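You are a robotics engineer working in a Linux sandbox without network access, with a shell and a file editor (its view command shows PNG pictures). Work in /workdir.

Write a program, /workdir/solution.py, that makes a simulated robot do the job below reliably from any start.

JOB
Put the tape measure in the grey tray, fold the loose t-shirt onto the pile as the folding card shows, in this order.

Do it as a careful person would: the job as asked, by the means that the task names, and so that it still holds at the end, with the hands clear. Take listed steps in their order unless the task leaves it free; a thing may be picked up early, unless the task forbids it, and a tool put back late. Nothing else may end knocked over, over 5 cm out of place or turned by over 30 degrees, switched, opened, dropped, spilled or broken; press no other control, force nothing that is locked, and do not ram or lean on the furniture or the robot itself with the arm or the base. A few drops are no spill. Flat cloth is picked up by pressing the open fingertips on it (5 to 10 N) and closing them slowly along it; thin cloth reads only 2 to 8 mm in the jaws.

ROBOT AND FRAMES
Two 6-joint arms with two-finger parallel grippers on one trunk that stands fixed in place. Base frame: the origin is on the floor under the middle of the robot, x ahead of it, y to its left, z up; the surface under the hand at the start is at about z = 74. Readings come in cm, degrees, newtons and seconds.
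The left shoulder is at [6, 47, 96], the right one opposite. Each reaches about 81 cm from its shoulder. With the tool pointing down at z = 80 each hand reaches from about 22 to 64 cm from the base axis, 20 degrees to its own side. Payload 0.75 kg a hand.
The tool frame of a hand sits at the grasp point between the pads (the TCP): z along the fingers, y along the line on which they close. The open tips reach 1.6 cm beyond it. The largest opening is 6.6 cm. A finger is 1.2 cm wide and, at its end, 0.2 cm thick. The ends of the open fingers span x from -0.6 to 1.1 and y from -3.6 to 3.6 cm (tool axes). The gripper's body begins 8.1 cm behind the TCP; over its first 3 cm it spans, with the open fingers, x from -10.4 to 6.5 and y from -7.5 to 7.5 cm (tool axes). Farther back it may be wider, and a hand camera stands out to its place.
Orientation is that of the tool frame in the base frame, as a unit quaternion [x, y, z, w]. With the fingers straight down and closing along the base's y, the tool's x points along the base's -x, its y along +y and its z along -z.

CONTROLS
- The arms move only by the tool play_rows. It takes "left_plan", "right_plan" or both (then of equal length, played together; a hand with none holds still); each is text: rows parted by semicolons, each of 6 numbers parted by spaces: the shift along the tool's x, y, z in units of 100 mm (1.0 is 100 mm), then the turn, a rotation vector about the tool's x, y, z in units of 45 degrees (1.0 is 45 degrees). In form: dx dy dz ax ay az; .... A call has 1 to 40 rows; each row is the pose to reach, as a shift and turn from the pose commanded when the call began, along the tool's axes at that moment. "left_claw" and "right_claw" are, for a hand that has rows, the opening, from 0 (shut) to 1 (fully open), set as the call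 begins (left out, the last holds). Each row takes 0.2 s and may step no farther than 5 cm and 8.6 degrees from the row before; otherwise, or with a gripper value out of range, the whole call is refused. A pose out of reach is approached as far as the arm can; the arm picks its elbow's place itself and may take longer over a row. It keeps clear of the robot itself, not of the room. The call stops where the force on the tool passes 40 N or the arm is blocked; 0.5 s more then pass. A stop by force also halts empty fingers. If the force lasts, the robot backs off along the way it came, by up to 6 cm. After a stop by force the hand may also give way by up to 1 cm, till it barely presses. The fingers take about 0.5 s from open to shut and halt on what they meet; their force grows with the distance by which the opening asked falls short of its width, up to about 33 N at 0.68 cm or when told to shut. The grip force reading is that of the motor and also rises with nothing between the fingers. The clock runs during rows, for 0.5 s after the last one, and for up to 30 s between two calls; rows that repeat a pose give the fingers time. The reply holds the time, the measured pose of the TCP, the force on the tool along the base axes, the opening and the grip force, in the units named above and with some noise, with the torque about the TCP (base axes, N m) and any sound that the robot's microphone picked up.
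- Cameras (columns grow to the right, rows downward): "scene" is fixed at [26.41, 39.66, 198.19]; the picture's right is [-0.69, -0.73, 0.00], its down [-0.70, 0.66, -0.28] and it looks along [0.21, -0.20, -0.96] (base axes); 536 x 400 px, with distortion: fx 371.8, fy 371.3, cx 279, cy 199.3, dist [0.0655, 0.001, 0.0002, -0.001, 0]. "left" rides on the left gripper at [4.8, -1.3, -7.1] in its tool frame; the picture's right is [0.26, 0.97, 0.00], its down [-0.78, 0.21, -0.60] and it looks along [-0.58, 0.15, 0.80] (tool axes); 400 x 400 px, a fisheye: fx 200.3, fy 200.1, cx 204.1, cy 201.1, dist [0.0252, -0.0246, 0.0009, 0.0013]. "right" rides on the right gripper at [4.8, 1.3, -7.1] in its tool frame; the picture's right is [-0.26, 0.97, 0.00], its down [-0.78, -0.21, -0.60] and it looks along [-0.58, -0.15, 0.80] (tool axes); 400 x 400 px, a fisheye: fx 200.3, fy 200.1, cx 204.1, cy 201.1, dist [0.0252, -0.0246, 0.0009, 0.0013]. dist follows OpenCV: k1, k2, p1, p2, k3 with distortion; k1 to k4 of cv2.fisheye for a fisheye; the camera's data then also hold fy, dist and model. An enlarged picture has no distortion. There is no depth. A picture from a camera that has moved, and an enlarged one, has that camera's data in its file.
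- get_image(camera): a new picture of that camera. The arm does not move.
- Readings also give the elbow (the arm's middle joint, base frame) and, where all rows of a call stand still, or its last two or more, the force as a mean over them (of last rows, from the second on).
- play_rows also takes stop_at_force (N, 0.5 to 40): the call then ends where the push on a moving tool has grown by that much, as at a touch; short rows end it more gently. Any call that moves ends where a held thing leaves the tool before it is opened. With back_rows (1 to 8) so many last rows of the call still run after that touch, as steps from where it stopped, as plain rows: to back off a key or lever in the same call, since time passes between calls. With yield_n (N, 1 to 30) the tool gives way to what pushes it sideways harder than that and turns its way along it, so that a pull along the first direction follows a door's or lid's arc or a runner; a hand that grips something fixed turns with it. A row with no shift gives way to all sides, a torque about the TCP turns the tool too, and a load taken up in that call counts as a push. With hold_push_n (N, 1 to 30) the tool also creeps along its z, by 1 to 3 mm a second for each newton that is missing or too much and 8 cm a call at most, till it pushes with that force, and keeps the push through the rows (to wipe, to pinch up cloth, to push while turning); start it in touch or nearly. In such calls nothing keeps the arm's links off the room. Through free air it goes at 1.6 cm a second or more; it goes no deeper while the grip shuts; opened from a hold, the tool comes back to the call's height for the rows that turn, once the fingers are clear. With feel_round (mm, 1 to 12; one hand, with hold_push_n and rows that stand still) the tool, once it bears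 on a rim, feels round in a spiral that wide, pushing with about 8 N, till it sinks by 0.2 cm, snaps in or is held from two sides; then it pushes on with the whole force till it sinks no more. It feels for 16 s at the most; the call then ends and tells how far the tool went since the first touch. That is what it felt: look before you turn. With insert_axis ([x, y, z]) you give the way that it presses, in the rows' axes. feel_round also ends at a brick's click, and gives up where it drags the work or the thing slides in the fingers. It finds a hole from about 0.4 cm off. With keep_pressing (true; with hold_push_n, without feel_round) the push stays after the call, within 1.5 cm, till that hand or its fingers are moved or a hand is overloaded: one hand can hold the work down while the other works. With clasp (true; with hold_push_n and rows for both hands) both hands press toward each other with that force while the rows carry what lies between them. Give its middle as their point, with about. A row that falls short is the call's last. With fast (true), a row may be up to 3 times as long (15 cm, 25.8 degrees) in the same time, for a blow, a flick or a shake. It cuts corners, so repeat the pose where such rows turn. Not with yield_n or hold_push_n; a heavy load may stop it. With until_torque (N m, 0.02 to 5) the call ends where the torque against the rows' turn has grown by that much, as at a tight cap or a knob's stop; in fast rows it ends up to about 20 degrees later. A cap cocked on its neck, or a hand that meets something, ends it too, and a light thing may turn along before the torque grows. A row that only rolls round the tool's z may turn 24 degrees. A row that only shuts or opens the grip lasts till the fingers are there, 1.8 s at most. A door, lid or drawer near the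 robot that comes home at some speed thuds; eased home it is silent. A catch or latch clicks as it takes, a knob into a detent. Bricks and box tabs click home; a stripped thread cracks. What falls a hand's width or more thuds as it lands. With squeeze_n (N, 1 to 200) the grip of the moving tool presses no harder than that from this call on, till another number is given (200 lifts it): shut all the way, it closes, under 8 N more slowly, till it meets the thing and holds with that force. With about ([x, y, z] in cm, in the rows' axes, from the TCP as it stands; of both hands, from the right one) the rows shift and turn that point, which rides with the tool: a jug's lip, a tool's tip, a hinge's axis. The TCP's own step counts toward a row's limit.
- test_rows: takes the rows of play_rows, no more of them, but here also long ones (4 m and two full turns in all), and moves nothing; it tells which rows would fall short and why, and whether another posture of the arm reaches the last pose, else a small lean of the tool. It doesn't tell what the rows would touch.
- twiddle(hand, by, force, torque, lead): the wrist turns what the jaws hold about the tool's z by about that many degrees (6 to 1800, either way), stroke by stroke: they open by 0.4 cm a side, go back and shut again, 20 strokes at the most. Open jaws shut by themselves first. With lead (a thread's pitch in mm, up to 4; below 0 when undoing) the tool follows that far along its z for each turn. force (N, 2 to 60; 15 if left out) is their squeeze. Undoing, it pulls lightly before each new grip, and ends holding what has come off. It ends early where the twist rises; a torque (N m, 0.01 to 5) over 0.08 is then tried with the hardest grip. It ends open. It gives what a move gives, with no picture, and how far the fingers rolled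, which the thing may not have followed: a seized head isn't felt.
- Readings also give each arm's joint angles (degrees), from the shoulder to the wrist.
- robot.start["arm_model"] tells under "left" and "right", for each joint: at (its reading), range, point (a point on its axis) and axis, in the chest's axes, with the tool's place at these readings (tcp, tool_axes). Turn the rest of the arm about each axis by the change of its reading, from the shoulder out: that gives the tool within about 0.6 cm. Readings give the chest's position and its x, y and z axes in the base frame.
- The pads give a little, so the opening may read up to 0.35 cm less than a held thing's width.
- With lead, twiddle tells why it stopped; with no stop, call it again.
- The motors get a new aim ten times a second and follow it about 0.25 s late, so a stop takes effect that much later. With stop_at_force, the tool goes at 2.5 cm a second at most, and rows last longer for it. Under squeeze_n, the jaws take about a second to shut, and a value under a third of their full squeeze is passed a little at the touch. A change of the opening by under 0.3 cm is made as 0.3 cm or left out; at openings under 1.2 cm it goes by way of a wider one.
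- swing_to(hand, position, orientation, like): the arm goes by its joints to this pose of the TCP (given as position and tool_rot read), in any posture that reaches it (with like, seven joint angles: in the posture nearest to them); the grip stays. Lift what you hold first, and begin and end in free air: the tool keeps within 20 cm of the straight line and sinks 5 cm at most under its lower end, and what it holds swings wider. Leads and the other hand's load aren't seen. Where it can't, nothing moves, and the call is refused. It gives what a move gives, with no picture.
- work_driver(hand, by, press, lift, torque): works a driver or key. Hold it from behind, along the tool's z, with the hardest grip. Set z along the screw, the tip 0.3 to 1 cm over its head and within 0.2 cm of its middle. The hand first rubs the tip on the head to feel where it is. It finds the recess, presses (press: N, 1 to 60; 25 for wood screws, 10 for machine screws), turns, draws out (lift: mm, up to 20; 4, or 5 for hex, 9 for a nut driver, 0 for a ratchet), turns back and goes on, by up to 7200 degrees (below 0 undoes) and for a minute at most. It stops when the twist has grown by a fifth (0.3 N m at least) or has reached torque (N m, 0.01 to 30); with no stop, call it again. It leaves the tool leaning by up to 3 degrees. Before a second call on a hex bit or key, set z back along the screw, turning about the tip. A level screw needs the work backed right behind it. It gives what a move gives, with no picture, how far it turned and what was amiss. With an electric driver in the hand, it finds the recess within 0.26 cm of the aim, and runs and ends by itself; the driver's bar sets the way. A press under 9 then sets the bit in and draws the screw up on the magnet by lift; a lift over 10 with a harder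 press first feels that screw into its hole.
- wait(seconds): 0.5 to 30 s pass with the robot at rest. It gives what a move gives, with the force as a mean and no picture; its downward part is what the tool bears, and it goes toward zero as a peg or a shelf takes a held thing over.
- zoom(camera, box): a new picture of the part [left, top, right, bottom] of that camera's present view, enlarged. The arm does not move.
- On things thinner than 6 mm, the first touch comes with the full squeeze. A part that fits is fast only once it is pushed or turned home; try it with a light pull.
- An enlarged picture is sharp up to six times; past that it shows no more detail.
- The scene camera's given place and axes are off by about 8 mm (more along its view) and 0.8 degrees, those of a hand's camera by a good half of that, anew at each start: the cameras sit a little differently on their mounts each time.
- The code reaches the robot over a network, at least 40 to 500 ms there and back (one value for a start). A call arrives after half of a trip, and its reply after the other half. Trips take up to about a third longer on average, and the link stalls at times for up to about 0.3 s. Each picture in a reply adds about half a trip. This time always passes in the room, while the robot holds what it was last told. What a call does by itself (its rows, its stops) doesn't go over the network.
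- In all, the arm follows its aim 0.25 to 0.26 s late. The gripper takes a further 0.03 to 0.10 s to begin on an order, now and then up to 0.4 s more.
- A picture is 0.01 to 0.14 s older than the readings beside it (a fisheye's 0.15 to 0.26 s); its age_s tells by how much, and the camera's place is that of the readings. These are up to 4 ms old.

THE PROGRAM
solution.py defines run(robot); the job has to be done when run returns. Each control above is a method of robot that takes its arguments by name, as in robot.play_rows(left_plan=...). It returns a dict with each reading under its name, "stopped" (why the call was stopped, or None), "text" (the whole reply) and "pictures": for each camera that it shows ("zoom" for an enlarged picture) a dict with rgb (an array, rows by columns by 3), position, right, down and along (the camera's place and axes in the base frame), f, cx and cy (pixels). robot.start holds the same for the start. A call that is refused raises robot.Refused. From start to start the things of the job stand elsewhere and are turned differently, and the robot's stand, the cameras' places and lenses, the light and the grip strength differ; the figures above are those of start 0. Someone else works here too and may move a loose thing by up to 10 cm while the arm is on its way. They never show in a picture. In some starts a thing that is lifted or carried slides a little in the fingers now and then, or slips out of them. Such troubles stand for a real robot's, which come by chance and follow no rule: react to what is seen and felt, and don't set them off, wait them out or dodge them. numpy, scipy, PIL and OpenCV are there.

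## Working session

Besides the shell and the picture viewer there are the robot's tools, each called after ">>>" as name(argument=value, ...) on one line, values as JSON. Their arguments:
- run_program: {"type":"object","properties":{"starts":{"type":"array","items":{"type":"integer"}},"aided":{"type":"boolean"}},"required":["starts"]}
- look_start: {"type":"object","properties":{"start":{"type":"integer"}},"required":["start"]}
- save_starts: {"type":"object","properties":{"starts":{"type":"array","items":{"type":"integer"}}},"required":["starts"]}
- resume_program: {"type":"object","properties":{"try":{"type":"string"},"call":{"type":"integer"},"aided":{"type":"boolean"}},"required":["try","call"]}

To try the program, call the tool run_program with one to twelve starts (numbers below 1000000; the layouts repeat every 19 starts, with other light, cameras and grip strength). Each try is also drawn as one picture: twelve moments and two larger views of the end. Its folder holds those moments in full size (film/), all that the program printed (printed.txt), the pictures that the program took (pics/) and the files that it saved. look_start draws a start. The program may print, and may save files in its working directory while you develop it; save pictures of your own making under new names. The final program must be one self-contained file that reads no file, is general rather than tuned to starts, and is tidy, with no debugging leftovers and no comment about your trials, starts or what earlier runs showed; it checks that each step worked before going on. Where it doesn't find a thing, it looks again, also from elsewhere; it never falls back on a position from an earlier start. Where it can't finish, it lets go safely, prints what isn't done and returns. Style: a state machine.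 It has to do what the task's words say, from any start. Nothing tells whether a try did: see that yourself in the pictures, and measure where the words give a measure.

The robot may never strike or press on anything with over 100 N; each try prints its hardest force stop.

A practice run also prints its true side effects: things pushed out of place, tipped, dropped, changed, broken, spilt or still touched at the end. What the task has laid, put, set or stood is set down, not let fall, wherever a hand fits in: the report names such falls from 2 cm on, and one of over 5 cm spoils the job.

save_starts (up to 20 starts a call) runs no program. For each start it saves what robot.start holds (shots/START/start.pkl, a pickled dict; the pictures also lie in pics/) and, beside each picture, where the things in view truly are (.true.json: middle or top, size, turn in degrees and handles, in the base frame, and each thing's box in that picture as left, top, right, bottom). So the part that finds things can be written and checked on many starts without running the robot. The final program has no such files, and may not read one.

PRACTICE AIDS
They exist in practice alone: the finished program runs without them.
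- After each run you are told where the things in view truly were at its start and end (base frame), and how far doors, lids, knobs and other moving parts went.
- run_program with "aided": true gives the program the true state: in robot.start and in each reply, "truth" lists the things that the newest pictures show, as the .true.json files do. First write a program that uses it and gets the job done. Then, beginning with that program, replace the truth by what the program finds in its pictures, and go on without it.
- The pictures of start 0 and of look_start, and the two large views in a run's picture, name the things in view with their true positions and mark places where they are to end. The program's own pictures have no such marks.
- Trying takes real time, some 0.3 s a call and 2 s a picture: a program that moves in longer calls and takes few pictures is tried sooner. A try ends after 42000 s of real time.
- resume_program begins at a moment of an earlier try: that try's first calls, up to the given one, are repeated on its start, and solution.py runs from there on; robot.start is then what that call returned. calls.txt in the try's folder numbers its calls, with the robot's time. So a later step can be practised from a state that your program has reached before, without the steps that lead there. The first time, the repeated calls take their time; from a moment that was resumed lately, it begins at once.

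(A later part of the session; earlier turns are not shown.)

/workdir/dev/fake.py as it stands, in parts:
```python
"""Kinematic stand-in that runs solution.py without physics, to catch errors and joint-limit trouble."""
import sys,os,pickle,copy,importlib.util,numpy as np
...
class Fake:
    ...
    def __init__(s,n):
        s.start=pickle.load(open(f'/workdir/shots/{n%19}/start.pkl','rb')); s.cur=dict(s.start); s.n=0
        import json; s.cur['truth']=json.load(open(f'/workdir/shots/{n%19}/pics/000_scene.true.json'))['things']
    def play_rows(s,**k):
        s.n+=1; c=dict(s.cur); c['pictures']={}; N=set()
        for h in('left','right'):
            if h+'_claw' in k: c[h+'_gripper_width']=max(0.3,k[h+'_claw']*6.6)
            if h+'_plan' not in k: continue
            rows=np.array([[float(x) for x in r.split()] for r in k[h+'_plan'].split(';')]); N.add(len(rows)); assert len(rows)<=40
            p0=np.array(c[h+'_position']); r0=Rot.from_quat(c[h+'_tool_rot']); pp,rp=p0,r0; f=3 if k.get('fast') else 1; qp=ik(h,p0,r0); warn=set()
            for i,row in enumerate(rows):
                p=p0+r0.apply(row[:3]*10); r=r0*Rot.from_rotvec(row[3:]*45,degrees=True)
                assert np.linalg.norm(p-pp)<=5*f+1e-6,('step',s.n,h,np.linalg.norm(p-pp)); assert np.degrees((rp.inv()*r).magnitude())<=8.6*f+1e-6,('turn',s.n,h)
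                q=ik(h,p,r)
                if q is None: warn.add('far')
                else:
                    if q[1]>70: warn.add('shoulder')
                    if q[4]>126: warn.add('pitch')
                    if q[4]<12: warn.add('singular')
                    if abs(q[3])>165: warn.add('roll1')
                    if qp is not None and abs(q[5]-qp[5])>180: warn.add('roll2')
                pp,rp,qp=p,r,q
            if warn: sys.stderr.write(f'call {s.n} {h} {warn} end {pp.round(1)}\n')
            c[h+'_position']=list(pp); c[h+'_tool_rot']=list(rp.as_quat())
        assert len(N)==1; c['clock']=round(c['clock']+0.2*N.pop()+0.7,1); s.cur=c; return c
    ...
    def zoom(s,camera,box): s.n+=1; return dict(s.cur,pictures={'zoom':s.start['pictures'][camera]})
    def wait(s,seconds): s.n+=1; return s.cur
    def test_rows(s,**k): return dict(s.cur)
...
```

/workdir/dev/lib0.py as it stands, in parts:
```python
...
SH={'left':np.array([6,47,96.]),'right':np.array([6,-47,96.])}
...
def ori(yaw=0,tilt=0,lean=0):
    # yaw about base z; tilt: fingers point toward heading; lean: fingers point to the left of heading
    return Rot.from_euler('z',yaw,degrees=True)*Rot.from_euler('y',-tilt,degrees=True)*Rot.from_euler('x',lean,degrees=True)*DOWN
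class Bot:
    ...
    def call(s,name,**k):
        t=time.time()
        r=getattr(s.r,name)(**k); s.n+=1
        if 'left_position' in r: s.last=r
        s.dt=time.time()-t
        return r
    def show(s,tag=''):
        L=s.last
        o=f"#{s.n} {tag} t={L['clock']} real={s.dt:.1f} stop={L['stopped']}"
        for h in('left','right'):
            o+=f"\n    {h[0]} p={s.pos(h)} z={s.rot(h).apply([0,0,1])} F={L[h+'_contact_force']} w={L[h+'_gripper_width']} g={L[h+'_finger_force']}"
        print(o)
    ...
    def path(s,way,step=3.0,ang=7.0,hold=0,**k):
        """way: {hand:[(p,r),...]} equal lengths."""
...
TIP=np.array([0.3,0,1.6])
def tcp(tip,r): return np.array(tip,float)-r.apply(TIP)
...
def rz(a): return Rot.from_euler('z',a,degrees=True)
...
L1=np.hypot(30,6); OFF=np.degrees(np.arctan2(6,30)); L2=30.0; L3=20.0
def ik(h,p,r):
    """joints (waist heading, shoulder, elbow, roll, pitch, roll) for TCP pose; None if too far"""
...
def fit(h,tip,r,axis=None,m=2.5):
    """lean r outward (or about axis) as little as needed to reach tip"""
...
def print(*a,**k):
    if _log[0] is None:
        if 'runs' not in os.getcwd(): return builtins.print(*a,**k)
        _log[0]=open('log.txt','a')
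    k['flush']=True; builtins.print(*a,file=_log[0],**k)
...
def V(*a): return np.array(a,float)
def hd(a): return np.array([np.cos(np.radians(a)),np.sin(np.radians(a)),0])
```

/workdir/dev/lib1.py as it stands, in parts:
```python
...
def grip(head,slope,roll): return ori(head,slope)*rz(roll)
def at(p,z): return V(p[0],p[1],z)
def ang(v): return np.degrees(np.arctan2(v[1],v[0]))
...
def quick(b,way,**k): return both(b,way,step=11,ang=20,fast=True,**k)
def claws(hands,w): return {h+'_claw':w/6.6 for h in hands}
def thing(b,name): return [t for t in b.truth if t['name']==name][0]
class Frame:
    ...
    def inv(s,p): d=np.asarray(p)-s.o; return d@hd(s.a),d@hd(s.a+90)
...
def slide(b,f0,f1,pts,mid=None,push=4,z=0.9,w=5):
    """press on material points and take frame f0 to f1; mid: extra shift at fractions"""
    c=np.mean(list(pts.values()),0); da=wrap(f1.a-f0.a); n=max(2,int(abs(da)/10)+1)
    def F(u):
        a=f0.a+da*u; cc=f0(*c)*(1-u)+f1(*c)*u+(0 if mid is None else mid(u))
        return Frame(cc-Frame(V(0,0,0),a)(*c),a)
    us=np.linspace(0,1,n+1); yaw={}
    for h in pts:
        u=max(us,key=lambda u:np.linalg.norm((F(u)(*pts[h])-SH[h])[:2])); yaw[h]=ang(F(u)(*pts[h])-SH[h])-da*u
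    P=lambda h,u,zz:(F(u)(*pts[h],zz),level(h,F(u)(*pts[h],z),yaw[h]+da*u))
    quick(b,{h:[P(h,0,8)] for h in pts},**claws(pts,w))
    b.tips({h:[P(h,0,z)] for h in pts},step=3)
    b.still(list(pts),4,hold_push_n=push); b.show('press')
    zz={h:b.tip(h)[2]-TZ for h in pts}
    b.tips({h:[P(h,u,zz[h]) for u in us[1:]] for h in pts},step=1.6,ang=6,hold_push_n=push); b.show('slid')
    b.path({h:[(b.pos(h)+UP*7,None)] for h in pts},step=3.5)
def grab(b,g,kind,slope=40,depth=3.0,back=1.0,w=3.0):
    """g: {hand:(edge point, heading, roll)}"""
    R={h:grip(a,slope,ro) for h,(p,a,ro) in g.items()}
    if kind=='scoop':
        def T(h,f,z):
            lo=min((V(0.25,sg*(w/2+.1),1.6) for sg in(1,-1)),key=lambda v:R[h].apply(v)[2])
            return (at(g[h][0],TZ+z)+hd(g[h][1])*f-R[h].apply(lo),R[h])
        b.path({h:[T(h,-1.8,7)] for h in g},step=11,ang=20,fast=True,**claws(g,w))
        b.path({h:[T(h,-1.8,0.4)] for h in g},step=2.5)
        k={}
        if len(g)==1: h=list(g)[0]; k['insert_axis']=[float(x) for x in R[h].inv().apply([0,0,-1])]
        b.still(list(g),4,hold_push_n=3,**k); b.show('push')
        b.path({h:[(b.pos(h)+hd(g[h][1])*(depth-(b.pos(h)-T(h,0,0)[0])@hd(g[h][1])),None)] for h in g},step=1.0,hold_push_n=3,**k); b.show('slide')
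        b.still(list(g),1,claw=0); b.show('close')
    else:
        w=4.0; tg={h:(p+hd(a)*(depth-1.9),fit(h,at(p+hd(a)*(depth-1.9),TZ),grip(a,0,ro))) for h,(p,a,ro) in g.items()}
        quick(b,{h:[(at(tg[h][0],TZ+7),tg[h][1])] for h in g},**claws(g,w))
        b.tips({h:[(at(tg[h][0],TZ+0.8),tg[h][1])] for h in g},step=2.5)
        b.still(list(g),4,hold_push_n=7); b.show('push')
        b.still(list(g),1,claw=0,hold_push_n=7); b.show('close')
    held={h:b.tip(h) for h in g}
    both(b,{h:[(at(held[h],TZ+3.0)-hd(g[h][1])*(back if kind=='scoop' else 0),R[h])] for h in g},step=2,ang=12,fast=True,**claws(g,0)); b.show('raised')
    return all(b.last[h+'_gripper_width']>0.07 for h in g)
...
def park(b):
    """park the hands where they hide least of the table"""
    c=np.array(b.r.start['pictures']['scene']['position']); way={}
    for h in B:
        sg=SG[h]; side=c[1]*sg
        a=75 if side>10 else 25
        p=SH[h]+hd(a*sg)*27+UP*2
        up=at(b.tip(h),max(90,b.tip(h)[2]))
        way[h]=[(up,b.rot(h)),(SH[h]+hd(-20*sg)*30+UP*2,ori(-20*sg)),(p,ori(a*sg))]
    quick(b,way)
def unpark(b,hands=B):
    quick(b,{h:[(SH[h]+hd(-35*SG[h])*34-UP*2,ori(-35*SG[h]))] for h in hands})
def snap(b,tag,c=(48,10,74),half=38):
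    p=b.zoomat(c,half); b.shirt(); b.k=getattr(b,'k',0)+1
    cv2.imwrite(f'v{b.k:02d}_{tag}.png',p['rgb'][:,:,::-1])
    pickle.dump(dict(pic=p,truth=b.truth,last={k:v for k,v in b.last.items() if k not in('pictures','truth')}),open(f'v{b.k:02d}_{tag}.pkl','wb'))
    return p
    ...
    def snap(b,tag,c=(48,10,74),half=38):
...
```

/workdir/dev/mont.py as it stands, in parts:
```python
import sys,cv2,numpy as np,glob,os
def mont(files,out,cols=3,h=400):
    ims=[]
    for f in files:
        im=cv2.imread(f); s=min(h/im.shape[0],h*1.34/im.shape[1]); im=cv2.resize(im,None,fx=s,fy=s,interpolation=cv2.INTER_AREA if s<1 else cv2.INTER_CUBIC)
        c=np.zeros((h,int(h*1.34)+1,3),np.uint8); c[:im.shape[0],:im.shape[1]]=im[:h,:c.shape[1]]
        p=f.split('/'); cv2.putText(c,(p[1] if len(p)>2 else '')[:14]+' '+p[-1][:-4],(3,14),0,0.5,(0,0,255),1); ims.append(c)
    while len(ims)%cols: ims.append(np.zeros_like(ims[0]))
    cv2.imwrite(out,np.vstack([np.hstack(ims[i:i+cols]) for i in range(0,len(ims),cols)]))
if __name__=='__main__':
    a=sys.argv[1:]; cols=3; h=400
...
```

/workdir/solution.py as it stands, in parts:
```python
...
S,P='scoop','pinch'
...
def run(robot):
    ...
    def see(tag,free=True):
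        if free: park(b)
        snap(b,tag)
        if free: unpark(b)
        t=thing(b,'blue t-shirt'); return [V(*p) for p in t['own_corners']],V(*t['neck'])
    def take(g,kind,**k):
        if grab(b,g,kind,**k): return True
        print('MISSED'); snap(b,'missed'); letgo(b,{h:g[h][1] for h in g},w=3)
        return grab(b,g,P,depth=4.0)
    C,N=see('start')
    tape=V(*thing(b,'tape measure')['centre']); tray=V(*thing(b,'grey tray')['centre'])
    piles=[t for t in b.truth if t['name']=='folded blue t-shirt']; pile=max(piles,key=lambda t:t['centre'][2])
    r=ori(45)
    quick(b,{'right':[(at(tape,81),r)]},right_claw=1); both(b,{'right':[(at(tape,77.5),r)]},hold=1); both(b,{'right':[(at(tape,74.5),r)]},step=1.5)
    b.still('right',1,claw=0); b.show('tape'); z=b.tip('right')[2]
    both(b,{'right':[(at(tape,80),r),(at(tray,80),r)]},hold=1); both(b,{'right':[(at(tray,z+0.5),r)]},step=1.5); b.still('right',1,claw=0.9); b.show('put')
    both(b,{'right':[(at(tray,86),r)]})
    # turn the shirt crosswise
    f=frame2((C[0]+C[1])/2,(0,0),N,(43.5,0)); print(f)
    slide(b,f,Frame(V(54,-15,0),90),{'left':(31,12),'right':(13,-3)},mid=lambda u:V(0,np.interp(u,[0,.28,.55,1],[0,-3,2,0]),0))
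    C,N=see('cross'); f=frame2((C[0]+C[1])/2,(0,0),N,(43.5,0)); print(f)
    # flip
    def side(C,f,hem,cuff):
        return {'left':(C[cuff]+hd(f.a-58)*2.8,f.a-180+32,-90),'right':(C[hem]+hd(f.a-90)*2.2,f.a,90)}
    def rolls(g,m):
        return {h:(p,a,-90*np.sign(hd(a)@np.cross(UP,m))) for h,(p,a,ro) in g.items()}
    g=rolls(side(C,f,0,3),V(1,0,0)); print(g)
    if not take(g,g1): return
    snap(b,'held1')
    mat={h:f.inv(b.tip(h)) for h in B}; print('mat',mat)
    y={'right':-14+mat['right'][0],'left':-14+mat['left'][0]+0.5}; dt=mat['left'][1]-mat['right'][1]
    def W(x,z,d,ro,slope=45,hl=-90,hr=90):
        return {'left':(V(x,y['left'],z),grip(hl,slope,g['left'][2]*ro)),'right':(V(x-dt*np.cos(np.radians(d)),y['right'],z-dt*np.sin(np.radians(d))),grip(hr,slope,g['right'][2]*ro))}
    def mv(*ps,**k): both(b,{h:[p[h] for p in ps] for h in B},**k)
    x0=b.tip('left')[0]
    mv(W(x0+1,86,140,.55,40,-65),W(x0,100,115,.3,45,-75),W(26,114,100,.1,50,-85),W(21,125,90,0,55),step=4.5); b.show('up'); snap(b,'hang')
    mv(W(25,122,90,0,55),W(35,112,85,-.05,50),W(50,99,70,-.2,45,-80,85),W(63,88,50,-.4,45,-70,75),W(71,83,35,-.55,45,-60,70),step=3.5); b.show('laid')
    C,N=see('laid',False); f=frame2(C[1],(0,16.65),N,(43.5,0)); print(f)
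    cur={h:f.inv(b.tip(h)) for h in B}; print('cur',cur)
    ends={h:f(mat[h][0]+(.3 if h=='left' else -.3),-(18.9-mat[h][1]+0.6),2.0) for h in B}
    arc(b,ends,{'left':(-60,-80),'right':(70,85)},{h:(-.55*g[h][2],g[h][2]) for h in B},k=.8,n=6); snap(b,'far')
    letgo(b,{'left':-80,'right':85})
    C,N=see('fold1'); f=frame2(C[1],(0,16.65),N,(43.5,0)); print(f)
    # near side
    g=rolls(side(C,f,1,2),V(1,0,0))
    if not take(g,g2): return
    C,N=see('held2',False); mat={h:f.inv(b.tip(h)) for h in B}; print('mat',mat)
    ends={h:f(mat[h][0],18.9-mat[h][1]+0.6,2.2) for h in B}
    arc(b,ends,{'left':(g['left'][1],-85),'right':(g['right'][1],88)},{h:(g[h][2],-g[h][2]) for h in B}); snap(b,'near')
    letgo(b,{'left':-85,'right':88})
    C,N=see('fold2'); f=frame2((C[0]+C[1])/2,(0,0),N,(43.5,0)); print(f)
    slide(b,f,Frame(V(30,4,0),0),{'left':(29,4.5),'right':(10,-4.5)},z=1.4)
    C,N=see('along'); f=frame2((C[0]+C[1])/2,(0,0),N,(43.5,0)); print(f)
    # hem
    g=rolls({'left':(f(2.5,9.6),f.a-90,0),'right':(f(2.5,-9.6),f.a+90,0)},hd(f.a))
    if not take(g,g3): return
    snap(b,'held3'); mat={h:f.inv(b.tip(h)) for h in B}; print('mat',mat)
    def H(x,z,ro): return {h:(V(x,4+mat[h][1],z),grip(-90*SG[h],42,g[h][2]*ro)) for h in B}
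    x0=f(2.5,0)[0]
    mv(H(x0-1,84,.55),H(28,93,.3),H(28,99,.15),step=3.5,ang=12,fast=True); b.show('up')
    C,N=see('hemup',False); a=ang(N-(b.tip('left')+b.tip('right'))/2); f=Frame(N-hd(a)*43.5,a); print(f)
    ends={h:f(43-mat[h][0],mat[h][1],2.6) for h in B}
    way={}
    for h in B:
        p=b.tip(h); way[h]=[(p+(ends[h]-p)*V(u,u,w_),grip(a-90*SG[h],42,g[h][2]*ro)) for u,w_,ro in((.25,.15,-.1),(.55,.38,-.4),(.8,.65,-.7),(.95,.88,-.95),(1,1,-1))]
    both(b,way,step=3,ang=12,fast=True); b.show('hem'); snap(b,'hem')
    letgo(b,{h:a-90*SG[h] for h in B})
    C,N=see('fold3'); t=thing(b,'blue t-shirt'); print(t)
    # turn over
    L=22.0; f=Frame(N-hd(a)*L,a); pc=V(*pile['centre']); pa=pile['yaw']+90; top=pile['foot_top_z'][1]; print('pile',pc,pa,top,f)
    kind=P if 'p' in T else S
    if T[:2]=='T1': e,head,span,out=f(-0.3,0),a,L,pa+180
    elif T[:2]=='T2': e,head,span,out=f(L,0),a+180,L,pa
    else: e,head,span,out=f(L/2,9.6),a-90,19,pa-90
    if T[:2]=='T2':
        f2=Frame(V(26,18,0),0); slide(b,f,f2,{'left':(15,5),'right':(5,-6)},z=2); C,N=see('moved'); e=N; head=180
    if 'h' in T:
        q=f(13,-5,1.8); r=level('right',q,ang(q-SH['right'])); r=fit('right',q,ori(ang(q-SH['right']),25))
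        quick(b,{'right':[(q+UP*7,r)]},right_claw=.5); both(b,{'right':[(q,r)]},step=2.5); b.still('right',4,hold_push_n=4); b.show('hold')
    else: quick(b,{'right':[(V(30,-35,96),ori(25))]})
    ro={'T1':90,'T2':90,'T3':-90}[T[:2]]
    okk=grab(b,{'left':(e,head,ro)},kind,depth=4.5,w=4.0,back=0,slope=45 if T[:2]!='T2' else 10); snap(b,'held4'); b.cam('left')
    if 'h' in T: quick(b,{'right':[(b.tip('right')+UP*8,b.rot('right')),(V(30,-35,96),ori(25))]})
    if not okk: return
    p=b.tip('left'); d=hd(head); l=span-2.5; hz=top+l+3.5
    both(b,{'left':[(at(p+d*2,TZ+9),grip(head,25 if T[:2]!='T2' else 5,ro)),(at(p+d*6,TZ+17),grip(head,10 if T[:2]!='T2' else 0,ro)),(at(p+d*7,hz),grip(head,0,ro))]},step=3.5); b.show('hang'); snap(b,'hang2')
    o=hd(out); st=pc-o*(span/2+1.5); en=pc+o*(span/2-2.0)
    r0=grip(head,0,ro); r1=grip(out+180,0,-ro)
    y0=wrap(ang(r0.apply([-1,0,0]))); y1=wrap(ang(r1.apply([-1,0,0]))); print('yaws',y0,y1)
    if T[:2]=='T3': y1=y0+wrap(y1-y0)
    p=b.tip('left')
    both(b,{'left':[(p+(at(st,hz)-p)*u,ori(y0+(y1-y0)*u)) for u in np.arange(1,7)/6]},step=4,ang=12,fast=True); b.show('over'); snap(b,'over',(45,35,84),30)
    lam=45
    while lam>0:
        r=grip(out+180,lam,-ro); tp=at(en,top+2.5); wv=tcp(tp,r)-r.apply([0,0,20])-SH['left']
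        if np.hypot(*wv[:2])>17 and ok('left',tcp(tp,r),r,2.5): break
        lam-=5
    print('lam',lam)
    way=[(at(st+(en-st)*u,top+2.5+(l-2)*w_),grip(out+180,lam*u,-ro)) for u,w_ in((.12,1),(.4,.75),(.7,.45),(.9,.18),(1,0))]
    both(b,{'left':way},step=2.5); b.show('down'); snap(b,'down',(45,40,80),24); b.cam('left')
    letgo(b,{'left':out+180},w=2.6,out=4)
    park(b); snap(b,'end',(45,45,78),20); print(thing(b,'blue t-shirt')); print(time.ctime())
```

```bash
cd /workdir; python3 - <<'E'
s=open('dev/lib1.py').read()
s=s.replace("def claws(", '''def joints(b,h):
    r=b.last[h+'_joint angles']; m=-SG[h]
    return V(m*r[0],r[1],r[3],m*r[4],r[5],m*r[6])
def fk(h,q):
    a=np.radians(q[1]+OFF); f=np.radians(q[1]+q[2])
    r=rz(q[0])*Rot.from_euler('y',f)*Rot.from_euler('ZYZ',q[3:],degrees=True)
    return SH[h]+rz(q[0]).apply(L1*V(np.sin(a),0,np.cos(a))+L2*V(np.sin(f),0,np.cos(f)))+r.apply([0,0,L3]),r
def goto(b,tg,**k):
    qa={h:joints(b,h) for h in tg}; tg={h:(p,fit(h,p,r)) for h,(p,r) in tg.items()}; qb={h:ik(h,tcp(p,r),r) for h,(p,r) in tg.items()}
    n=max(2,max(int(np.ceil(np.max(abs(qb[h]-qa[h])/V(10,10,12,16,14,16)))) for h in tg)); way={}
    for h in tg:
        way[h]=[]; za=b.tip(h)[2]; zb=tg[h][0][2]
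        for u in np.arange(1,n+1)/n:
            p,r=fk(h,qa[h]+(qb[h]-qa[h])*u); t=p+r.apply(TIP); t[2]=max(t[2],za+(zb-za)*u); way[h].append((t,r))
    b.tips(way,step=14,ang=25,fast=True,**k)
    for h in tg:
        if np.abs(joints(b,h)-qb[h]).max()>25:
            print('POSTURE',h,joints(b,h),qb[h]); b.show('bad'); m=-SG[h]; q=qb[h]; p,r=tg[h]
            b.call('swing_to',hand=h,position=[float(x) for x in tcp(p+UP*4,r)],orientation=[float(x) for x in r.as_quat()],like=[float(x) for x in(m*q[0],q[1],0,q[2],m*q[3],q[4],m*q[5])]); b.show('swung')
def claws(''')
s=s.replace("quick(b,{h:[P(h,0,8)] for h in pts},**claws(pts,w))","goto(b,{h:P(h,0,8) for h in pts},**claws(pts,w))")
s=s.replace("b.path({h:[T(h,-1.8,7)] for h in g},step=11,ang=20,fast=True,**claws(g,w))","goto(b,{h:(T(h,-1.8,7)[0]+R[h].apply(TIP),R[h]) for h in g},**claws(g,w))")
s=s.replace("quick(b,{h:[(at(tg[h][0],TZ+7),tg[h][1])] for h in g},**claws(g,w))","goto(b,{h:(at(tg[h][0],TZ+7),tg[h][1]) for h in g},**claws(g,w))")
a=s.index("        up=at(b.tip(h)"); e=s.index("def snap(")
s=s[:a]+"        way[h]=(p,ori(a*sg))\n    goto(b,way)\n"+s[e:]
open('dev/lib1.py','w').write(s)

s=open('dev/fake.py').read()
a=s.index("                q=ik(h,p,r)\n"); e=s.index("            if warn:")
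s=s[:a]+'''                for u in(.25,.5,.75,1):
                    q=ik(h,pp+(p-pp)*u,rp*Rot.from_rotvec((rp.inv()*r).as_rotvec()*u))
                    if q is None: warn.add('far'); continue
                    alt=[q.copy(),q*[1,1,1,1,-1,1]+[0,0,0,180,0,180]]
                    for a in alt:
                        for j in(3,5): a[j]=qp[j]+(a[j]-qp[j]+180)%360-180
                    q=min(alt,key=lambda a:np.abs(a-qp).sum())
                    if q[1]>70: warn.add('shoulder')
                    if q[4]>126 or q[4]<-105: warn.add('pitch')
                    if abs(q[3]-qp[3])>10: warn.add('singular')
                    if abs(q[3])>168: warn.add('roll1')
                    if abs(q[5])>168: warn.add('roll2')
                    qp=q
                pp,rp=p,r
            m=-1 if h=='left' else 1; c[h+'_joint angles']=[m*qp[0],qp[1],0,qp[2],m*qp[3],qp[4],m*qp[5]]
'''+s[e:]
s=s.replace("qp=ik(h,p0,r0);","jr=c[h+'_joint angles']; m=-1 if h=='left' else 1; qp=np.array([m*jr[0],jr[1],jr[3],m*jr[4],jr[5],m*jr[6]]);")
s=s.replace("end {pp.round(1)}","end {pp.round(1)} q {qp.round()}")
s=s.replace("s.cur['truth']=json.load(open(f'/workdir/shots/{n%19}/pics/000_scene.true.json'))['things']","import glob; s.cur['truth']=[t for f in sorted(glob.glob(f'/workdir/shots/{n%19}/pics/*.true.json'))[::-1]+['/workdir/shots/5/pics/000_scene.true.json','/workdir/shots/0/pics/000_scene.true.json'] for t in json.load(open(f))['things']]")
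s=s.replace("    def wait(","""    def swing_to(s,hand,position,orientation,like):
        s.n+=1; sys.stderr.write(f'call {s.n} swing {hand}\\n'); s.cur=dict(s.cur); s.cur.update({hand+'_position':position,hand+'_tool_rot':orientation,hand+'_joint angles':like}); return s.cur
    def wait(""")
open('dev/fake.py','w').write(s)

s=open('solution.py').read()
s=s.replace("        if free: unpark(b)\n","")
s=s.replace("quick(b,{'right':[(at(tape,81),r)]},right_claw=1)","goto(b,{'right':(at(tape,83),r)},right_claw=1)")
s=s.replace("f.a-180+32","f.a-180+20").replace("(p,a,-90*np.sign(","(p,a,90*np.sign(")
s=s.replace("g['left'][2]*ro)","g['left'][2]*(2-ro))").replace("g['right'][2]*ro)","g['right'][2]*(2-ro))").replace("g[h][2]*ro)","g[h][2]*(2-ro))")
s=s.replace("{h:(-.55*g[h][2],g[h][2]) for h in B}","{h:(2.5*g[h][2],g[h][2]) for h in B}").replace("{h:(g[h][2],-g[h][2]) for h in B}","{h:(g[h][2],2.85*g[h][2]) for h in B}")
s=s.replace("35,-.55,45","35,-.5,45").replace("(.95,.88,-.95),(1,1,-1)","(.95,.88,-.8),(1,1,-.85)").replace("140,.55,40,-65","140,.55,40,-72")
s=s.replace("quick(b,{'right':[(q+UP*7,r)]},right_claw=.5)","goto(b,{'right':(q+UP*7,r)},right_claw=.5)").replace("    else: quick(b,{'right':[(V(30,-35,96),ori(25))]})\n","")
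s=s.replace("""        r=grip(out+180,lam,-ro); tp""","""        r=lean(en,lam); tp""").replace("    lam=45\n","""    def lean(p,lam):
        if T[:2]=='T3': return grip(out+180,lam,-ro)
        return Rot.from_rotvec(hd(ang(p-SH['left'])-90)*lam*(1 if T[:2]=='T1' else -1),degrees=True)*r1
    lam=45
""").replace("grip(out+180,lam*u,-ro)) for","lean(st+(en-st)*u,lam*u)) for")
s=s.replace("    piles=[t","    if not [t for t in b.truth if t['name']=='folded blue t-shirt']: snap(b,'pile',(45,45,78),20)\n    piles=[t")
open('solution.py','w').write(s)
E
FAKE=1 python3 dev/fake.py 0 1 3 5 6 7 8 9 10 12 13 17 2>&1 | cut -c1-150; grep -h -E "UNREACH|NOLEVEL|lam|yaws|POSTURE" /tmp/fake/runs_start*/log.txt | sort | uniq -c
```

```text
--- 0
call 64 right {'roll2'} end [52.3 -3.5 77.7] q [ 33.  58.  60.  49.  48. 170.]
call 66 right {'roll2'} end [52.3 -3.5 77.7] q [ 33.  58.  60.  49.  48. 170.]
call 67 right {'roll2'} end [52.3 -9.  86.7] q [ 28.  43.  70.  47.  54. 170.]
    clock 136.0
--- 1
call 64 right {'roll2'} end [52.3 -3.5 77.7] q [ 33.  58.  60.  49.  48. 170.]
call 66 right {'roll2'} end [52.3 -3.5 77.7] q [ 33.  58.  60.  49.  48. 170.]
call 67 right {'roll2'} end [52.3 -9.  86.7] q [ 28.  43.  70.  47.  54. 170.]
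    clock 133.2
--- 3
call 22 left {'singular'} end [31.2 20.7 78.2] q [ -34.   20.  142. -125.   27.   67.]
call 38 left {'singular'} end [28.2 21.7 78.2] q [ -37.   18.  148. -134.   29.   74.]
    clock 130.8
--- 5
call 22 left {'singular'} end [31.2 20.7 78.2] q [ -34.   20.  142. -125.   27.   67.]
call 63 right {'roll2'} end [52.3 -3.5 77.7] q [ 33.  58.  60.  49.  48. 170.]
call 65 right {'roll2'} end [52.3 -3.5 77.7] q [ 33.  58.  60.  49.  48. 170.]
call 66 right {'roll2'} end [52.3 -9.  86.7] q [ 28.  43.  70.  47.  54. 170.]
    clock 142.1
--- 6
call 39 left {'singular'} end [28.2 21.7 78.2] q [ -37.   18.  148. -134.   29.   74.]
call 63 right {'roll2'} end [52.3 -3.5 77.7] q [ 33.  58.  60.  49.  48. 170.]
call 65 right {'roll2'} end [52.3 -3.5 77.7] q [ 33.  58.  60.  49.  48. 170.]
call 66 right {'roll2'} end [52.3 -9.  86.7] q [ 28.  43.  70.  47.  54. 170.]
    clock 124.6
--- 7
call 22 left {'singular'} end [31.2 20.7 78.2] q [ -34.   20.  142. -125.   27.   67.]
call 38 left {'singular'} end [28.2 21.7 78.2] q [ -37.   18.  148. -134.   29.   74.]
call 62 right {'roll2'} end [52.3 -3.5 77.7] q [ 33.  58.  60.  49.  48. 170.]
call 64 right {'roll2'} end [52.3 -3.5 77.7] q [ 33.  58.  60.  49.  48. 170.]
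call 65 right {'roll2'} end [52.3 -9.  86.7] q [ 28.  43.  70.  47.  54. 170.]
    clock 131.6
--- 8
    clock 141.5
--- 9
call 22 left {'singular'} end [31.2 20.7 78.2] q [ -34.   20.  142. -125.   27.   67.]
call 63 right {'roll2'} end [52.3 -3.5 77.7] q [ 33.  58.  60.  49.  48. 170.]
call 65 right {'roll2'} end [52.3 -3.5 77.7] q [ 33.  58.  60.  49.  48. 170.]
call 66 right {'roll2'} end [52.3 -9.  86.7] q [ 28.  43.  70.  47.  54. 170.]
call 91 left {'shoulder', 'pitch', 'far'} end [56.4 46.  90.9] q [ -1.  71.  22.  -0. 127.  88.]
call 92 left {'pitch', 'far'} end [30.7 58.5 99.6] q [ 25. -15. 118.  -0.  77.   0.]
    clock 145.6
--- 10
call 39 left {'singular'} end [28.2 21.7 78.2] q [ -37.   18.  148. -134.   29.   74.]
call 63 right {'roll2'} end [52.3 -3.5 77.7] q [ 33.  58.  60.  49.  48. 170.]
call 65 right {'roll2'} end [52.3 -3.5 77.7] q [ 33.  58.  60.  49.  48. 170.]
call 66 right {'roll2'} end [52.3 -9.  86.7] q [ 28.  43.  70.  47.  54. 170.]
    clock 134.5
--- 12
call 22 left {'singular'} end [31.2 20.7 78.2] q [ -34.   20.  142. -125.   27.   67.]
call 38 left {'singular'} end [28.2 21.7 78.2] q [ -37.   18.  148. -134.   29.   74.]
call 62 right {'roll2'} end [52.3 -3.5 77.7] q [ 33.  58.  60.  49.  48. 170.]
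call 64 right {'roll2'} end [52.3 -3.5 77.7] q [ 33.  58.  60.  49.  48. 170.]
call 65 right {'roll2'} end [52.3 -9.  86.7] q [ 28.  43.  70.  47.  54. 170.]
    clock 132.5
--- 13
call 64 right {'roll2'} end [52.3 -3.5 77.7] q [ 33.  58.  60.  49.  48. 170.]
call 66 right {'roll2'} end [52.3 -3.5 77.7] q [ 33.  58.  60.  49.  48. 170.]
call 67 right {'roll2'} end [52.3 -9.  86.7] q [ 28.  43.  70.  47.  54. 170.]
    clock 142.6
--- 17
call 22 left {'singular'} end [31.2 20.7 78.2] q [ -34.   20.  142. -125.   27.   67.]
call 63 right {'roll2'} end [52.3 -3.5 77.7] q [ 33.  58.  60.  49.  48. 170.]
call 65 right {'roll2'} end [52.3 -3.5 77.7] q [ 33.  58.  60.  49.  48. 170.]
call 66 right {'roll2'} end [52.3 -9.  86.7] q [ 28.  43.  70.  47.  54. 170.]
    clock 131.8
     24 NOLEVEL right [39.24  4.98 74.9 ]
     12 NOLEVEL right [40.95  1.86 74.9 ]
      1 lam 20
      5 lam 25
      1 lam 40
      5 lam 45
      1 yaws -0.0006736935274886946 1.0
      1 yaws -0.001350757663232116 1.0
      1 yaws -89.99884076108374 91.0
      1 yaws -89.99919516399162 91.0
      1 yaws -89.99938504880605 91.0
      1 yaws -89.99989854423302 91.0
      1 yaws -9.537662458569685e-05 1.0
      1 yaws -90.00019290970175 88.0
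      1 yaws -90.00097418540463 91.0
      1 yaws 0.0003471397470491411 1.0
      1 yaws 0.0008884382000360347 1.0
      1 yaws 90.0 -89.00000000000001
```

```bash
cd /workdir; sed -i "s/'right':(13,-3)/'right':(9.5,-4.5)/" solution.py; FAKE=1 python3 dev/fake.py 0 2>&1 | cut -c1-150; grep -h -E "UNREACH|NOLEVEL|POSTURE" /tmp/fake/runs_start0/log.txt
```

```text
--- 0
call 64 right {'roll2'} end [52.3 -3.5 77.7] q [ 33.  58.  60.  49.  48. 170.]
call 66 right {'roll2'} end [52.3 -3.5 77.7] q [ 33.  58.  60.  49.  48. 170.]
call 67 right {'roll2'} end [52.3 -9.  86.7] q [ 28.  43.  70.  47.  54. 170.]
    clock 135.8
```

>>> run_program(starts=[0,1,3,5,6,7,8,9,10,12,13,17], aided=true)

```text
start 0: the program ran to its end; ended at 142 s after 76 calls; force stops 3, the hardest at 49 N; side effects: none; picture: runs/007_start0/film.png
truly, at the start (base frame, cm): tape measure middle [29.2, -17.6, 74.9], turned -51.0 degrees; works tray top [40.9, -30.4, 74.4], turned -58.0 degrees; blue t-shirt middle [49.1, 9.0, 74.2], its own corners (two of the hem, then the upper outer ends) [[24.3, 23.2, 74.2], [27.8, -9.9, 74.2], [63.2, -14.9, 74.3], [57.9, 35.3, 74.3]], the middle of its top edge [69.3, 11.2, 74.2], 100% lying open; grey tray middle [40.9, -30.4, 75.0], turned -58.0 degrees; folded blue t-shirt middle [41.7, 47.0, 77.1], turned -89.0 degrees; folded blue t-shirt middle [41.6, 47.4, 75.0], turned -91.0 degrees
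truly, at the end (base frame, cm): tape measure middle [40.6, -30.4, 75.3], turned -51.0 degrees; works tray top [40.9, -30.4, 74.4], turned -58.0 degrees; blue t-shirt middle [57.8, 4.7, 75.1], its own corners (two of the hem, then the upper outer ends) [[37.6, -5.0, 74.6], [38.1, 11.7, 76.0], [67.8, 4.0, 77.4], [62.4, 8.2, 74.5]], the middle of its top edge [64.3, 8.9, 74.6], 47% lying open; grey tray middle [40.9, -30.4, 75.0], turned -58.0 degrees; folded blue t-shirt middle [41.7, 47.0, 77.1], turned -89.0 degrees; folded blue t-shirt middle [41.6, 47.4, 75.0], turned -91.0 degrees

start 1: the program crashed; ended at 3 s after 2 calls; force stops 0; side effects: none; picture: runs/007_start1/film.png
truly, at the start (base frame, cm): tape measure middle [36.0, -22.0, 74.9], turned -80.0 degrees; works tray top [45.8, -24.9, 74.4], turned -93.0 degrees; blue t-shirt middle [49.1, 9.0, 74.2], its own corners (two of the hem, then the upper outer ends) [[24.3, 23.2, 74.2], [27.8, -9.9, 74.2], [63.2, -14.9, 74.3], [57.9, 35.3, 74.3]], the middle of its top edge [69.3, 11.2, 74.2], 100% lying open; grey tray middle [45.8, -24.9, 75.0], turned -93.0 degrees
truly, at the end (base frame, cm): tape measure middle [36.0, -22.0, 74.9], turned -80.0 degrees; works tray top [45.8, -24.9, 74.4], turned -93.0 degrees; blue t-shirt middle [49.1, 9.0, 74.2], its own corners (two of the hem, then the upper outer ends) [[24.3, 23.2, 74.2], [27.8, -9.9, 74.2], [63.2, -14.9, 74.3], [57.9, 35.3, 74.3]], the middle of its top edge [69.3, 11.2, 74.2], 100% lying open; folded blue t-shirt middle [39.8, 47.8, 77.1], turned -81.0 degrees; folded blue t-shirt middle [39.8, 48.7, 75.0], turned -83.0 degrees
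Traceback (most recent call last):
  File "solution.py", line 16, in run
    tape=V(*thing(b,'tape measure')['centre']); tray=V(*thing(b,'grey tray')['centre'])
                                                        ~~~~~^^^^^^^^^^^^^^^
  File "/workdir/dev/lib1.py", line 31, in thing
    def thing(b,name): return [t for t in b.truth if t['name']==name][0]
                              ~~~~~~~~~~~~~~~~~~~~~~~~~~~~~~~~~~~~~~~^^^
IndexError: list index out of range

start 3: the program crashed; ended at 3 s after 2 calls; force stops 0; side effects: none; picture: runs/007_start3/film.png
truly, at the start (base frame, cm): tape measure middle [30.3, -22.2, 74.9], turned -56.0 degrees; works tray top [49.6, -28.9, 74.4], turned -79.0 degrees; blue t-shirt middle [49.1, 9.0, 74.2], its own corners (two of the hem, then the upper outer ends) [[24.3, 23.2, 74.2], [27.8, -9.9, 74.2], [63.2, -14.9, 74.3], [57.9, 35.3, 74.3]], the middle of its top edge [69.3, 11.2, 74.2], 100% lying open; grey tray middle [49.6, -28.9, 75.0], turned -79.0 degrees
truly, at the end (base frame, cm): tape measure middle [30.3, -22.2, 74.9], turned -56.0 degrees; works tray top [49.6, -28.9, 74.4], turned -79.0 degrees; blue t-shirt middle [49.1, 9.0, 74.2], its own corners (two of the hem, then the upper outer ends) [[24.3, 23.2, 74.2], [27.8, -9.9, 74.2], [63.2, -14.9, 74.3], [57.9, 35.3, 74.3]], the middle of its top edge [69.3, 11.2, 74.2], 100% lying open; folded blue t-shirt middle [43.4, 49.6, 77.1], turned -95.0 degrees; folded blue t-shirt middle [43.2, 49.5, 75.0], turned -98.0 degrees
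Traceback (most recent call last):
  File "solution.py", line 16, in run
    tape=V(*thing(b,'tape measure')['centre']); tray=V(*thing(b,'grey tray')['centre'])
                                                        ~~~~~^^^^^^^^^^^^^^^
  File "/workdir/dev/lib1.py", line 31, in thing
    def thing(b,name): return [t for t in b.truth if t['name']==name][0]
                              ~~~~~~~~~~~~~~~~~~~~~~~~~~~~~~~~~~~~~~~^^^
IndexError: list index out of range

start 5: the program ran to its end; ended at 128 s after 67 calls; force stops 1, the hardest at 44 N; side effects: none; picture: runs/007_start5/film.png
truly, at the start (base frame, cm): tape measure middle [37.9, -13.0, 74.9], turned -79.0 degrees; works tray top [48.1, -25.9, 74.4], turned -102.0 degrees; blue t-shirt middle [49.1, 9.0, 74.2], its own corners (two of the hem, then the upper outer ends) [[24.3, 23.2, 74.2], [27.8, -9.9, 74.2], [63.2, -14.9, 74.3], [57.9, 35.3, 74.3]], the middle of its top edge [69.3, 11.2, 74.2], 100% lying open; grey tray middle [48.1, -25.9, 75.0], turned -102.0 degrees
truly, at the end (base frame, cm): tape measure middle [37.6, -15.5, 74.9], turned -94.0 degrees; works tray top [47.5, -28.9, 74.4], turned -106.0 degrees; blue t-shirt middle [58.1, 4.8, 75.2], its own corners (two of the hem, then the upper outer ends) [[38.5, -5.2, 74.9], [39.4, 10.2, 75.7], [70.4, 2.8, 77.8], [65.5, 11.5, 74.8]], the middle of its top edge [62.7, 8.4, 74.7], 45% lying open; grey tray middle [47.5, -28.9, 75.0], turned -106.0 degrees; folded blue t-shirt middle [42.2, 49.8, 77.1], turned -75.0 degrees; folded blue t-shirt middle [42.0, 50.7, 75.0], turned -78.0 degrees

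start 6: the program ran to its end; ended at 161 s after 94 calls; force stops 0; side effects: none; picture: runs/007_start6/film.png
truly, at the start (base frame, cm): tape measure middle [33.6, -13.8, 74.9], turned -31.0 degrees; works tray top [41.9, -29.5, 74.4], turned -100.0 degrees; blue t-shirt middle [49.1, 9.0, 74.2], its own corners (two of the hem, then the upper outer ends) [[24.3, 23.2, 74.2], [27.8, -9.9, 74.2], [63.2, -14.9, 74.3], [57.9, 35.3, 74.3]], the middle of its top edge [69.3, 11.2, 74.2], 100% lying open; grey tray middle [41.9, -29.5, 75.0], turned -100.0 degrees
truly, at the end (base frame, cm): tape measure middle [42.3, -29.7, 75.3], turned -32.0 degrees; works tray top [41.9, -29.5, 74.4], turned -100.0 degrees; blue t-shirt middle [48.2, 48.3, 80.2], its own corners (two of the hem, then the upper outer ends) [[54.8, 53.0, 78.3], [58.9, 47.7, 80.4], [48.6, 52.5, 80.4], [45.1, 38.3, 78.3]], the middle of its top edge [54.7, 55.1, 80.0], 23% lying open; folded blue t-shirt middle [49.1, 49.7, 77.1], turned -69.0 degrees; folded blue t-shirt middle [48.9, 50.0, 75.0], turned -71.0 degrees; grey tray middle [41.9, -29.5, 75.0], turned -100.0 degrees

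start 7: the program crashed; ended at 3 s after 2 calls; force stops 0; side effects: none; picture: runs/007_start7/film.png
truly, at the start (base frame, cm): tape measure middle [34.0, -14.2, 74.9], turned -69.0 degrees; works tray top [36.0, -26.8, 74.4], turned -112.0 degrees; blue t-shirt middle [49.1, 9.1, 74.2], its own corners (two of the hem, then the upper outer ends) [[24.3, 23.2, 74.2], [27.8, -9.9, 74.2], [63.2, -14.8, 74.3], [57.9, 35.4, 74.3]], the middle of its top edge [69.3, 11.2, 74.2], 100% lying open; grey tray middle [36.0, -26.8, 75.0], turned -112.0 degrees
truly, at the end (base frame, cm): tape measure middle [34.0, -14.2, 74.9], turned -69.0 degrees; works tray top [36.0, -26.8, 74.4], turned -112.0 degrees; blue t-shirt middle [49.1, 9.1, 74.2], its own corners (two of the hem, then the upper outer ends) [[24.3, 23.2, 74.2], [27.8, -9.9, 74.2], [63.2, -14.8, 74.3], [57.9, 35.4, 74.3]], the middle of its top edge [69.3, 11.2, 74.2], 100% lying open; folded blue t-shirt middle [40.6, 46.1, 77.1], turned -98.0 degrees; folded blue t-shirt middle [40.4, 45.8, 75.0], turned -100.0 degrees
Traceback (most recent call last):
  File "solution.py", line 16, in run
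    tape=V(*thing(b,'tape measure')['centre']); tray=V(*thing(b,'grey tray')['centre'])
                                                        ~~~~~^^^^^^^^^^^^^^^
  File "/workdir/dev/lib1.py", line 31, in thing
    def thing(b,name): return [t for t in b.truth if t['name']==name][0]
                              ~~~~~~~~~~~~~~~~~~~~~~~~~~~~~~~~~~~~~~~^^^
IndexError: list index out of range

start 8: the program ran to its end; ended at 174 s after 88 calls; force stops 0; side effects: none; picture: runs/007_start8/film.png
truly, at the start (base frame, cm): tape measure middle [37.8, -13.8, 74.9], turned -42.0 degrees; works tray top [38.1, -28.0, 74.4], turned -111.0 degrees; blue t-shirt middle [49.1, 9.0, 74.2], its own corners (two of the hem, then the upper outer ends) [[24.3, 23.2, 74.2], [27.8, -9.9, 74.2], [63.2, -14.9, 74.3], [57.9, 35.3, 74.3]], the middle of its top edge [69.3, 11.2, 74.2], 100% lying open; grey tray middle [38.1, -28.0, 75.0], turned -111.0 degrees; folded blue t-shirt middle [40.0, 47.1, 77.1], turned -92.0 degrees; folded blue t-shirt middle [39.9, 47.2, 75.0], turned -95.0 degrees
truly, at the end (base frame, cm): tape measure middle [38.3, -27.9, 75.3], turned -43.0 degrees; works tray top [38.1, -28.0, 74.4], turned -111.0 degrees; blue t-shirt middle [37.6, 4.2, 75.4], its own corners (two of the hem, then the upper outer ends) [[49.3, -4.7, 75.1], [44.3, 13.4, 75.0], [38.1, 0.7, 75.5], [38.0, 8.2, 74.5]], the middle of its top edge [47.4, 4.6, 74.2], 28% lying open; grey tray middle [38.1, -28.0, 75.0], turned -111.0 degrees; folded blue t-shirt middle [40.0, 47.1, 77.1], turned -92.0 degrees; folded blue t-shirt middle [39.9, 47.2, 75.0], turned -95.0 degrees

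start 9: the program crashed; ended at 3 s after 2 calls; force stops 0; side effects: none; picture: runs/007_start9/film.png
truly, at the start (base frame, cm): tape measure middle [38.1, -13.7, 74.9], turned -45.0 degrees; works tray top [36.2, -27.4, 74.4], turned -67.0 degrees; blue t-shirt middle [49.1, 9.0, 74.2], its own corners (two of the hem, then the upper outer ends) [[24.3, 23.2, 74.2], [27.8, -9.9, 74.2], [63.2, -14.9, 74.3], [57.9, 35.3, 74.3]], the middle of its top edge [69.3, 11.2, 74.2], 100% lying open; grey tray middle [36.2, -27.4, 75.0], turned -67.0 degrees; folded blue t-shirt middle [41.4, 46.1, 77.1], turned -89.0 degrees; folded blue t-shirt middle [41.2, 46.4, 75.0], turned -91.0 degrees
truly, at the end (base frame, cm): tape measure middle [38.1, -13.7, 74.9], turned -45.0 degrees; works tray top [36.2, -27.4, 74.4], turned -67.0 degrees; blue t-shirt middle [49.1, 9.0, 74.2], its own corners (two of the hem, then the upper outer ends) [[24.3, 23.2, 74.2], [27.8, -9.9, 74.2], [63.2, -14.9, 74.3], [57.9, 35.3, 74.3]], the middle of its top edge [69.3, 11.2, 74.2], 100% lying open; folded blue t-shirt middle [41.4, 46.1, 77.1], turned -89.0 degrees; folded blue t-shirt middle [41.2, 46.4, 75.0], turned -91.0 degrees
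Traceback (most recent call last):
  File "solution.py", line 16, in run
    tape=V(*thing(b,'tape measure')['centre']); tray=V(*thing(b,'grey tray')['centre'])
                                                        ~~~~~^^^^^^^^^^^^^^^
  File "/workdir/dev/lib1.py", line 31, in thing
    def thing(b,name): return [t for t in b.truth if t['name']==name][0]
                              ~~~~~~~~~~~~~~~~~~~~~~~~~~~~~~~~~~~~~~~^^^
IndexError: list index out of range

start 10: the program ran to its end; ended at 130 s after 84 calls; force stops 0; side effects: none; picture: runs/007_start10/film.png
truly, at the start (base frame, cm): tape measure middle [37.9, -15.7, 74.9], turned -52.0 degrees; works tray top [39.1, -27.3, 74.4], turned -106.0 degrees; blue t-shirt middle [49.1, 9.0, 74.2], its own corners (two of the hem, then the upper outer ends) [[24.3, 23.2, 74.2], [27.8, -9.9, 74.2], [63.2, -14.9, 74.3], [57.9, 35.3, 74.3]], the middle of its top edge [69.3, 11.2, 74.2], 100% lying open; grey tray middle [39.1, -27.3, 75.0], turned -106.0 degrees
truly, at the end (base frame, cm): tape measure middle [38.6, -27.1, 75.3], turned -52.0 degrees; works tray top [39.1, -27.3, 74.4], turned -106.0 degrees; blue t-shirt middle [36.9, 5.0, 75.4], its own corners (two of the hem, then the upper outer ends) [[47.3, 0.4, 74.5], [47.1, 13.4, 74.1], [36.4, -1.1, 75.8], [38.8, 8.5, 74.8]], the middle of its top edge [46.6, 6.0, 74.2], 30% lying open; grey tray middle [39.1, -27.3, 75.0], turned -106.0 degrees; folded blue t-shirt middle [40.1, 47.0, 77.1], turned -104.0 degrees; folded blue t-shirt middle [39.9, 47.1, 75.0], turned -106.0 degrees

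start 12: the program ran to its end; ended at 138 s after 85 calls; force stops 0; side effects: none; picture: runs/007_start12/film.png
truly, at the start (base frame, cm): tape measure middle [34.1, -13.6, 74.9], turned -41.0 degrees; works tray top [44.3, -25.5, 74.4], turned -70.0 degrees; blue t-shirt middle [49.1, 9.0, 74.2], its own corners (two of the hem, then the upper outer ends) [[24.3, 23.2, 74.2], [27.8, -9.9, 74.2], [63.2, -14.9, 74.3], [57.9, 35.3, 74.3]], the middle of its top edge [69.3, 11.2, 74.2], 100% lying open; grey tray middle [44.3, -25.5, 75.0], turned -70.0 degrees
truly, at the end (base frame, cm): tape measure middle [44.1, -25.6, 75.3], turned -40.0 degrees; works tray top [44.3, -25.5, 74.4], turned -70.0 degrees; blue t-shirt middle [50.5, 47.5, 79.3], its own corners (two of the hem, then the upper outer ends) [[56.3, 49.2, 74.2], [47.6, 42.8, 78.3], [53.4, 49.0, 81.0], [67.2, 50.8, 74.3]], the middle of its top edge [55.5, 43.0, 74.8], 30% lying open; grey tray middle [44.3, -25.5, 75.0], turned -70.0 degrees

start 13: the program crashed; ended at 4 s after 2 calls; force stops 0; side effects: none; picture: runs/007_start13/film.png
truly, at the start (base frame, cm): tape measure middle [28.7, -18.5, 74.9], turned -78.0 degrees; works tray top [48.2, -28.9, 74.4], turned -59.0 degrees; blue t-shirt middle [49.1, 9.1, 74.2], its own corners (two of the hem, then the upper outer ends) [[24.3, 23.2, 74.2], [27.8, -9.9, 74.2], [63.2, -14.8, 74.3], [57.9, 35.4, 74.3]], the middle of its top edge [69.3, 11.2, 74.2], 100% lying open; grey tray middle [48.2, -28.9, 75.0], turned -59.0 degrees
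truly, at the end (base frame, cm): tape measure middle [28.7, -18.5, 74.9], turned -78.0 degrees; works tray top [48.2, -28.9, 74.4], turned -59.0 degrees; blue t-shirt middle [49.1, 9.1, 74.2], its own corners (two of the hem, then the upper outer ends) [[24.3, 23.2, 74.2], [27.8, -9.9, 74.2], [63.2, -14.8, 74.3], [57.9, 35.4, 74.3]], the middle of its top edge [69.3, 11.2, 74.2], 100% lying open; folded blue t-shirt middle [43.5, 48.2, 77.1], turned -86.0 degrees; folded blue t-shirt middle [43.6, 48.7, 75.0], turned -88.0 degrees
Traceback (most recent call last):
  File "solution.py", line 16, in run
    tape=V(*thing(b,'tape measure')['centre']); tray=V(*thing(b,'grey tray')['centre'])
                                                        ~~~~~^^^^^^^^^^^^^^^
  File "/workdir/dev/lib1.py", line 31, in thing
    def thing(b,name): return [t for t in b.truth if t['name']==name][0]
                              ~~~~~~~~~~~~~~~~~~~~~~~~~~~~~~~~~~~~~~~^^^
IndexError: list index out of range

start 17: the program crashed; ended at 3 s after 2 calls; force stops 0; side effects: none; picture: runs/007_start17/film.png
truly, at the start (base frame, cm): tape measure middle [31.1, -20.7, 74.9], turned -89.0 degrees; works tray top [42.4, -27.5, 74.4], turned -63.0 degrees; blue t-shirt middle [49.1, 9.0, 74.2], its own corners (two of the hem, then the upper outer ends) [[24.3, 23.2, 74.2], [27.8, -9.9, 74.2], [63.2, -14.9, 74.3], [57.9, 35.3, 74.3]], the middle of its top edge [69.3, 11.2, 74.2], 100% lying open; grey tray middle [42.4, -27.5, 75.0], turned -63.0 degrees
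truly, at the end (base frame, cm): tape measure middle [31.1, -20.7, 74.9], turned -89.0 degrees; works tray top [42.4, -27.5, 74.4], turned -63.0 degrees; blue t-shirt middle [49.1, 9.0, 74.2], its own corners (two of the hem, then the upper outer ends) [[24.3, 23.2, 74.2], [27.8, -9.9, 74.2], [63.2, -14.9, 74.3], [57.9, 35.3, 74.3]], the middle of its top edge [69.3, 11.2, 74.2], 100% lying open; folded blue t-shirt middle [38.7, 48.6, 77.1], turned -85.0 degrees; folded blue t-shirt middle [38.7, 49.2, 75.0], turned -88.0 degrees
Traceback (most recent call last):
  File "solution.py", line 16, in run
    tape=V(*thing(b,'tape measure')['centre']); tray=V(*thing(b,'grey tray')['centre'])
                                                        ~~~~~^^^^^^^^^^^^^^^
  File "/workdir/dev/lib1.py", line 31, in thing
    def thing(b,name): return [t for t in b.truth if t['name']==name][0]
                              ~~~~~~~~~~~~~~~~~~~~~~~~~~~~~~~~~~~~~~~^^^
IndexError: list index out of range
```

```bash
cd /workdir; for s in 0 5 6 8 10 12; do head -1 runs/007_start$s/log.txt; tail -1 runs/007_start$s/log.txt | cut -c1-100; done; python3 dev/mont.py -c 5 -h 280 runs/007_start6/v*.png
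```

```text
Wed Dec 30 14:46:50 2026 ('scoop', 'scoop', 'scoop', 'T1')
    stops so far: 3, the hardest at 49 N
Wed Dec 30 14:46:18 2026 ('pinch', 'scoop', 'scoop', 'T1h')
    stops so far: 1, the hardest at 44 N
Wed Dec 30 14:46:13 2026 ('scoop', 'pinch', 'scoop', 'T3p')
Wed Dec 30 15:29:37 2026
Wed Dec 30 14:46:53 2026 ('scoop', 'scoop', 'pinch', 'T1h')
    SHIRT {'centre': [37.6, 4.2, 75.4], 'top_z': 79.4, 'own_corners': [[49.4, -4.4, 75.1], [44.3, 13
Wed Dec 30 14:46:56 2026 ('scoop', 'pinch', 'scoop', 'T1')
    SHIRT {'centre': [36.9, 5.0, 75.4], 'top_z': 79.1, 'own_corners': [[47.3, 0.4, 74.5], [47.1, 13.
Wed Dec 30 14:46:53 2026 ('pinch', 'pinch', 'scoop', 'T1p')
Wed Dec 30 15:25:18 2026
```

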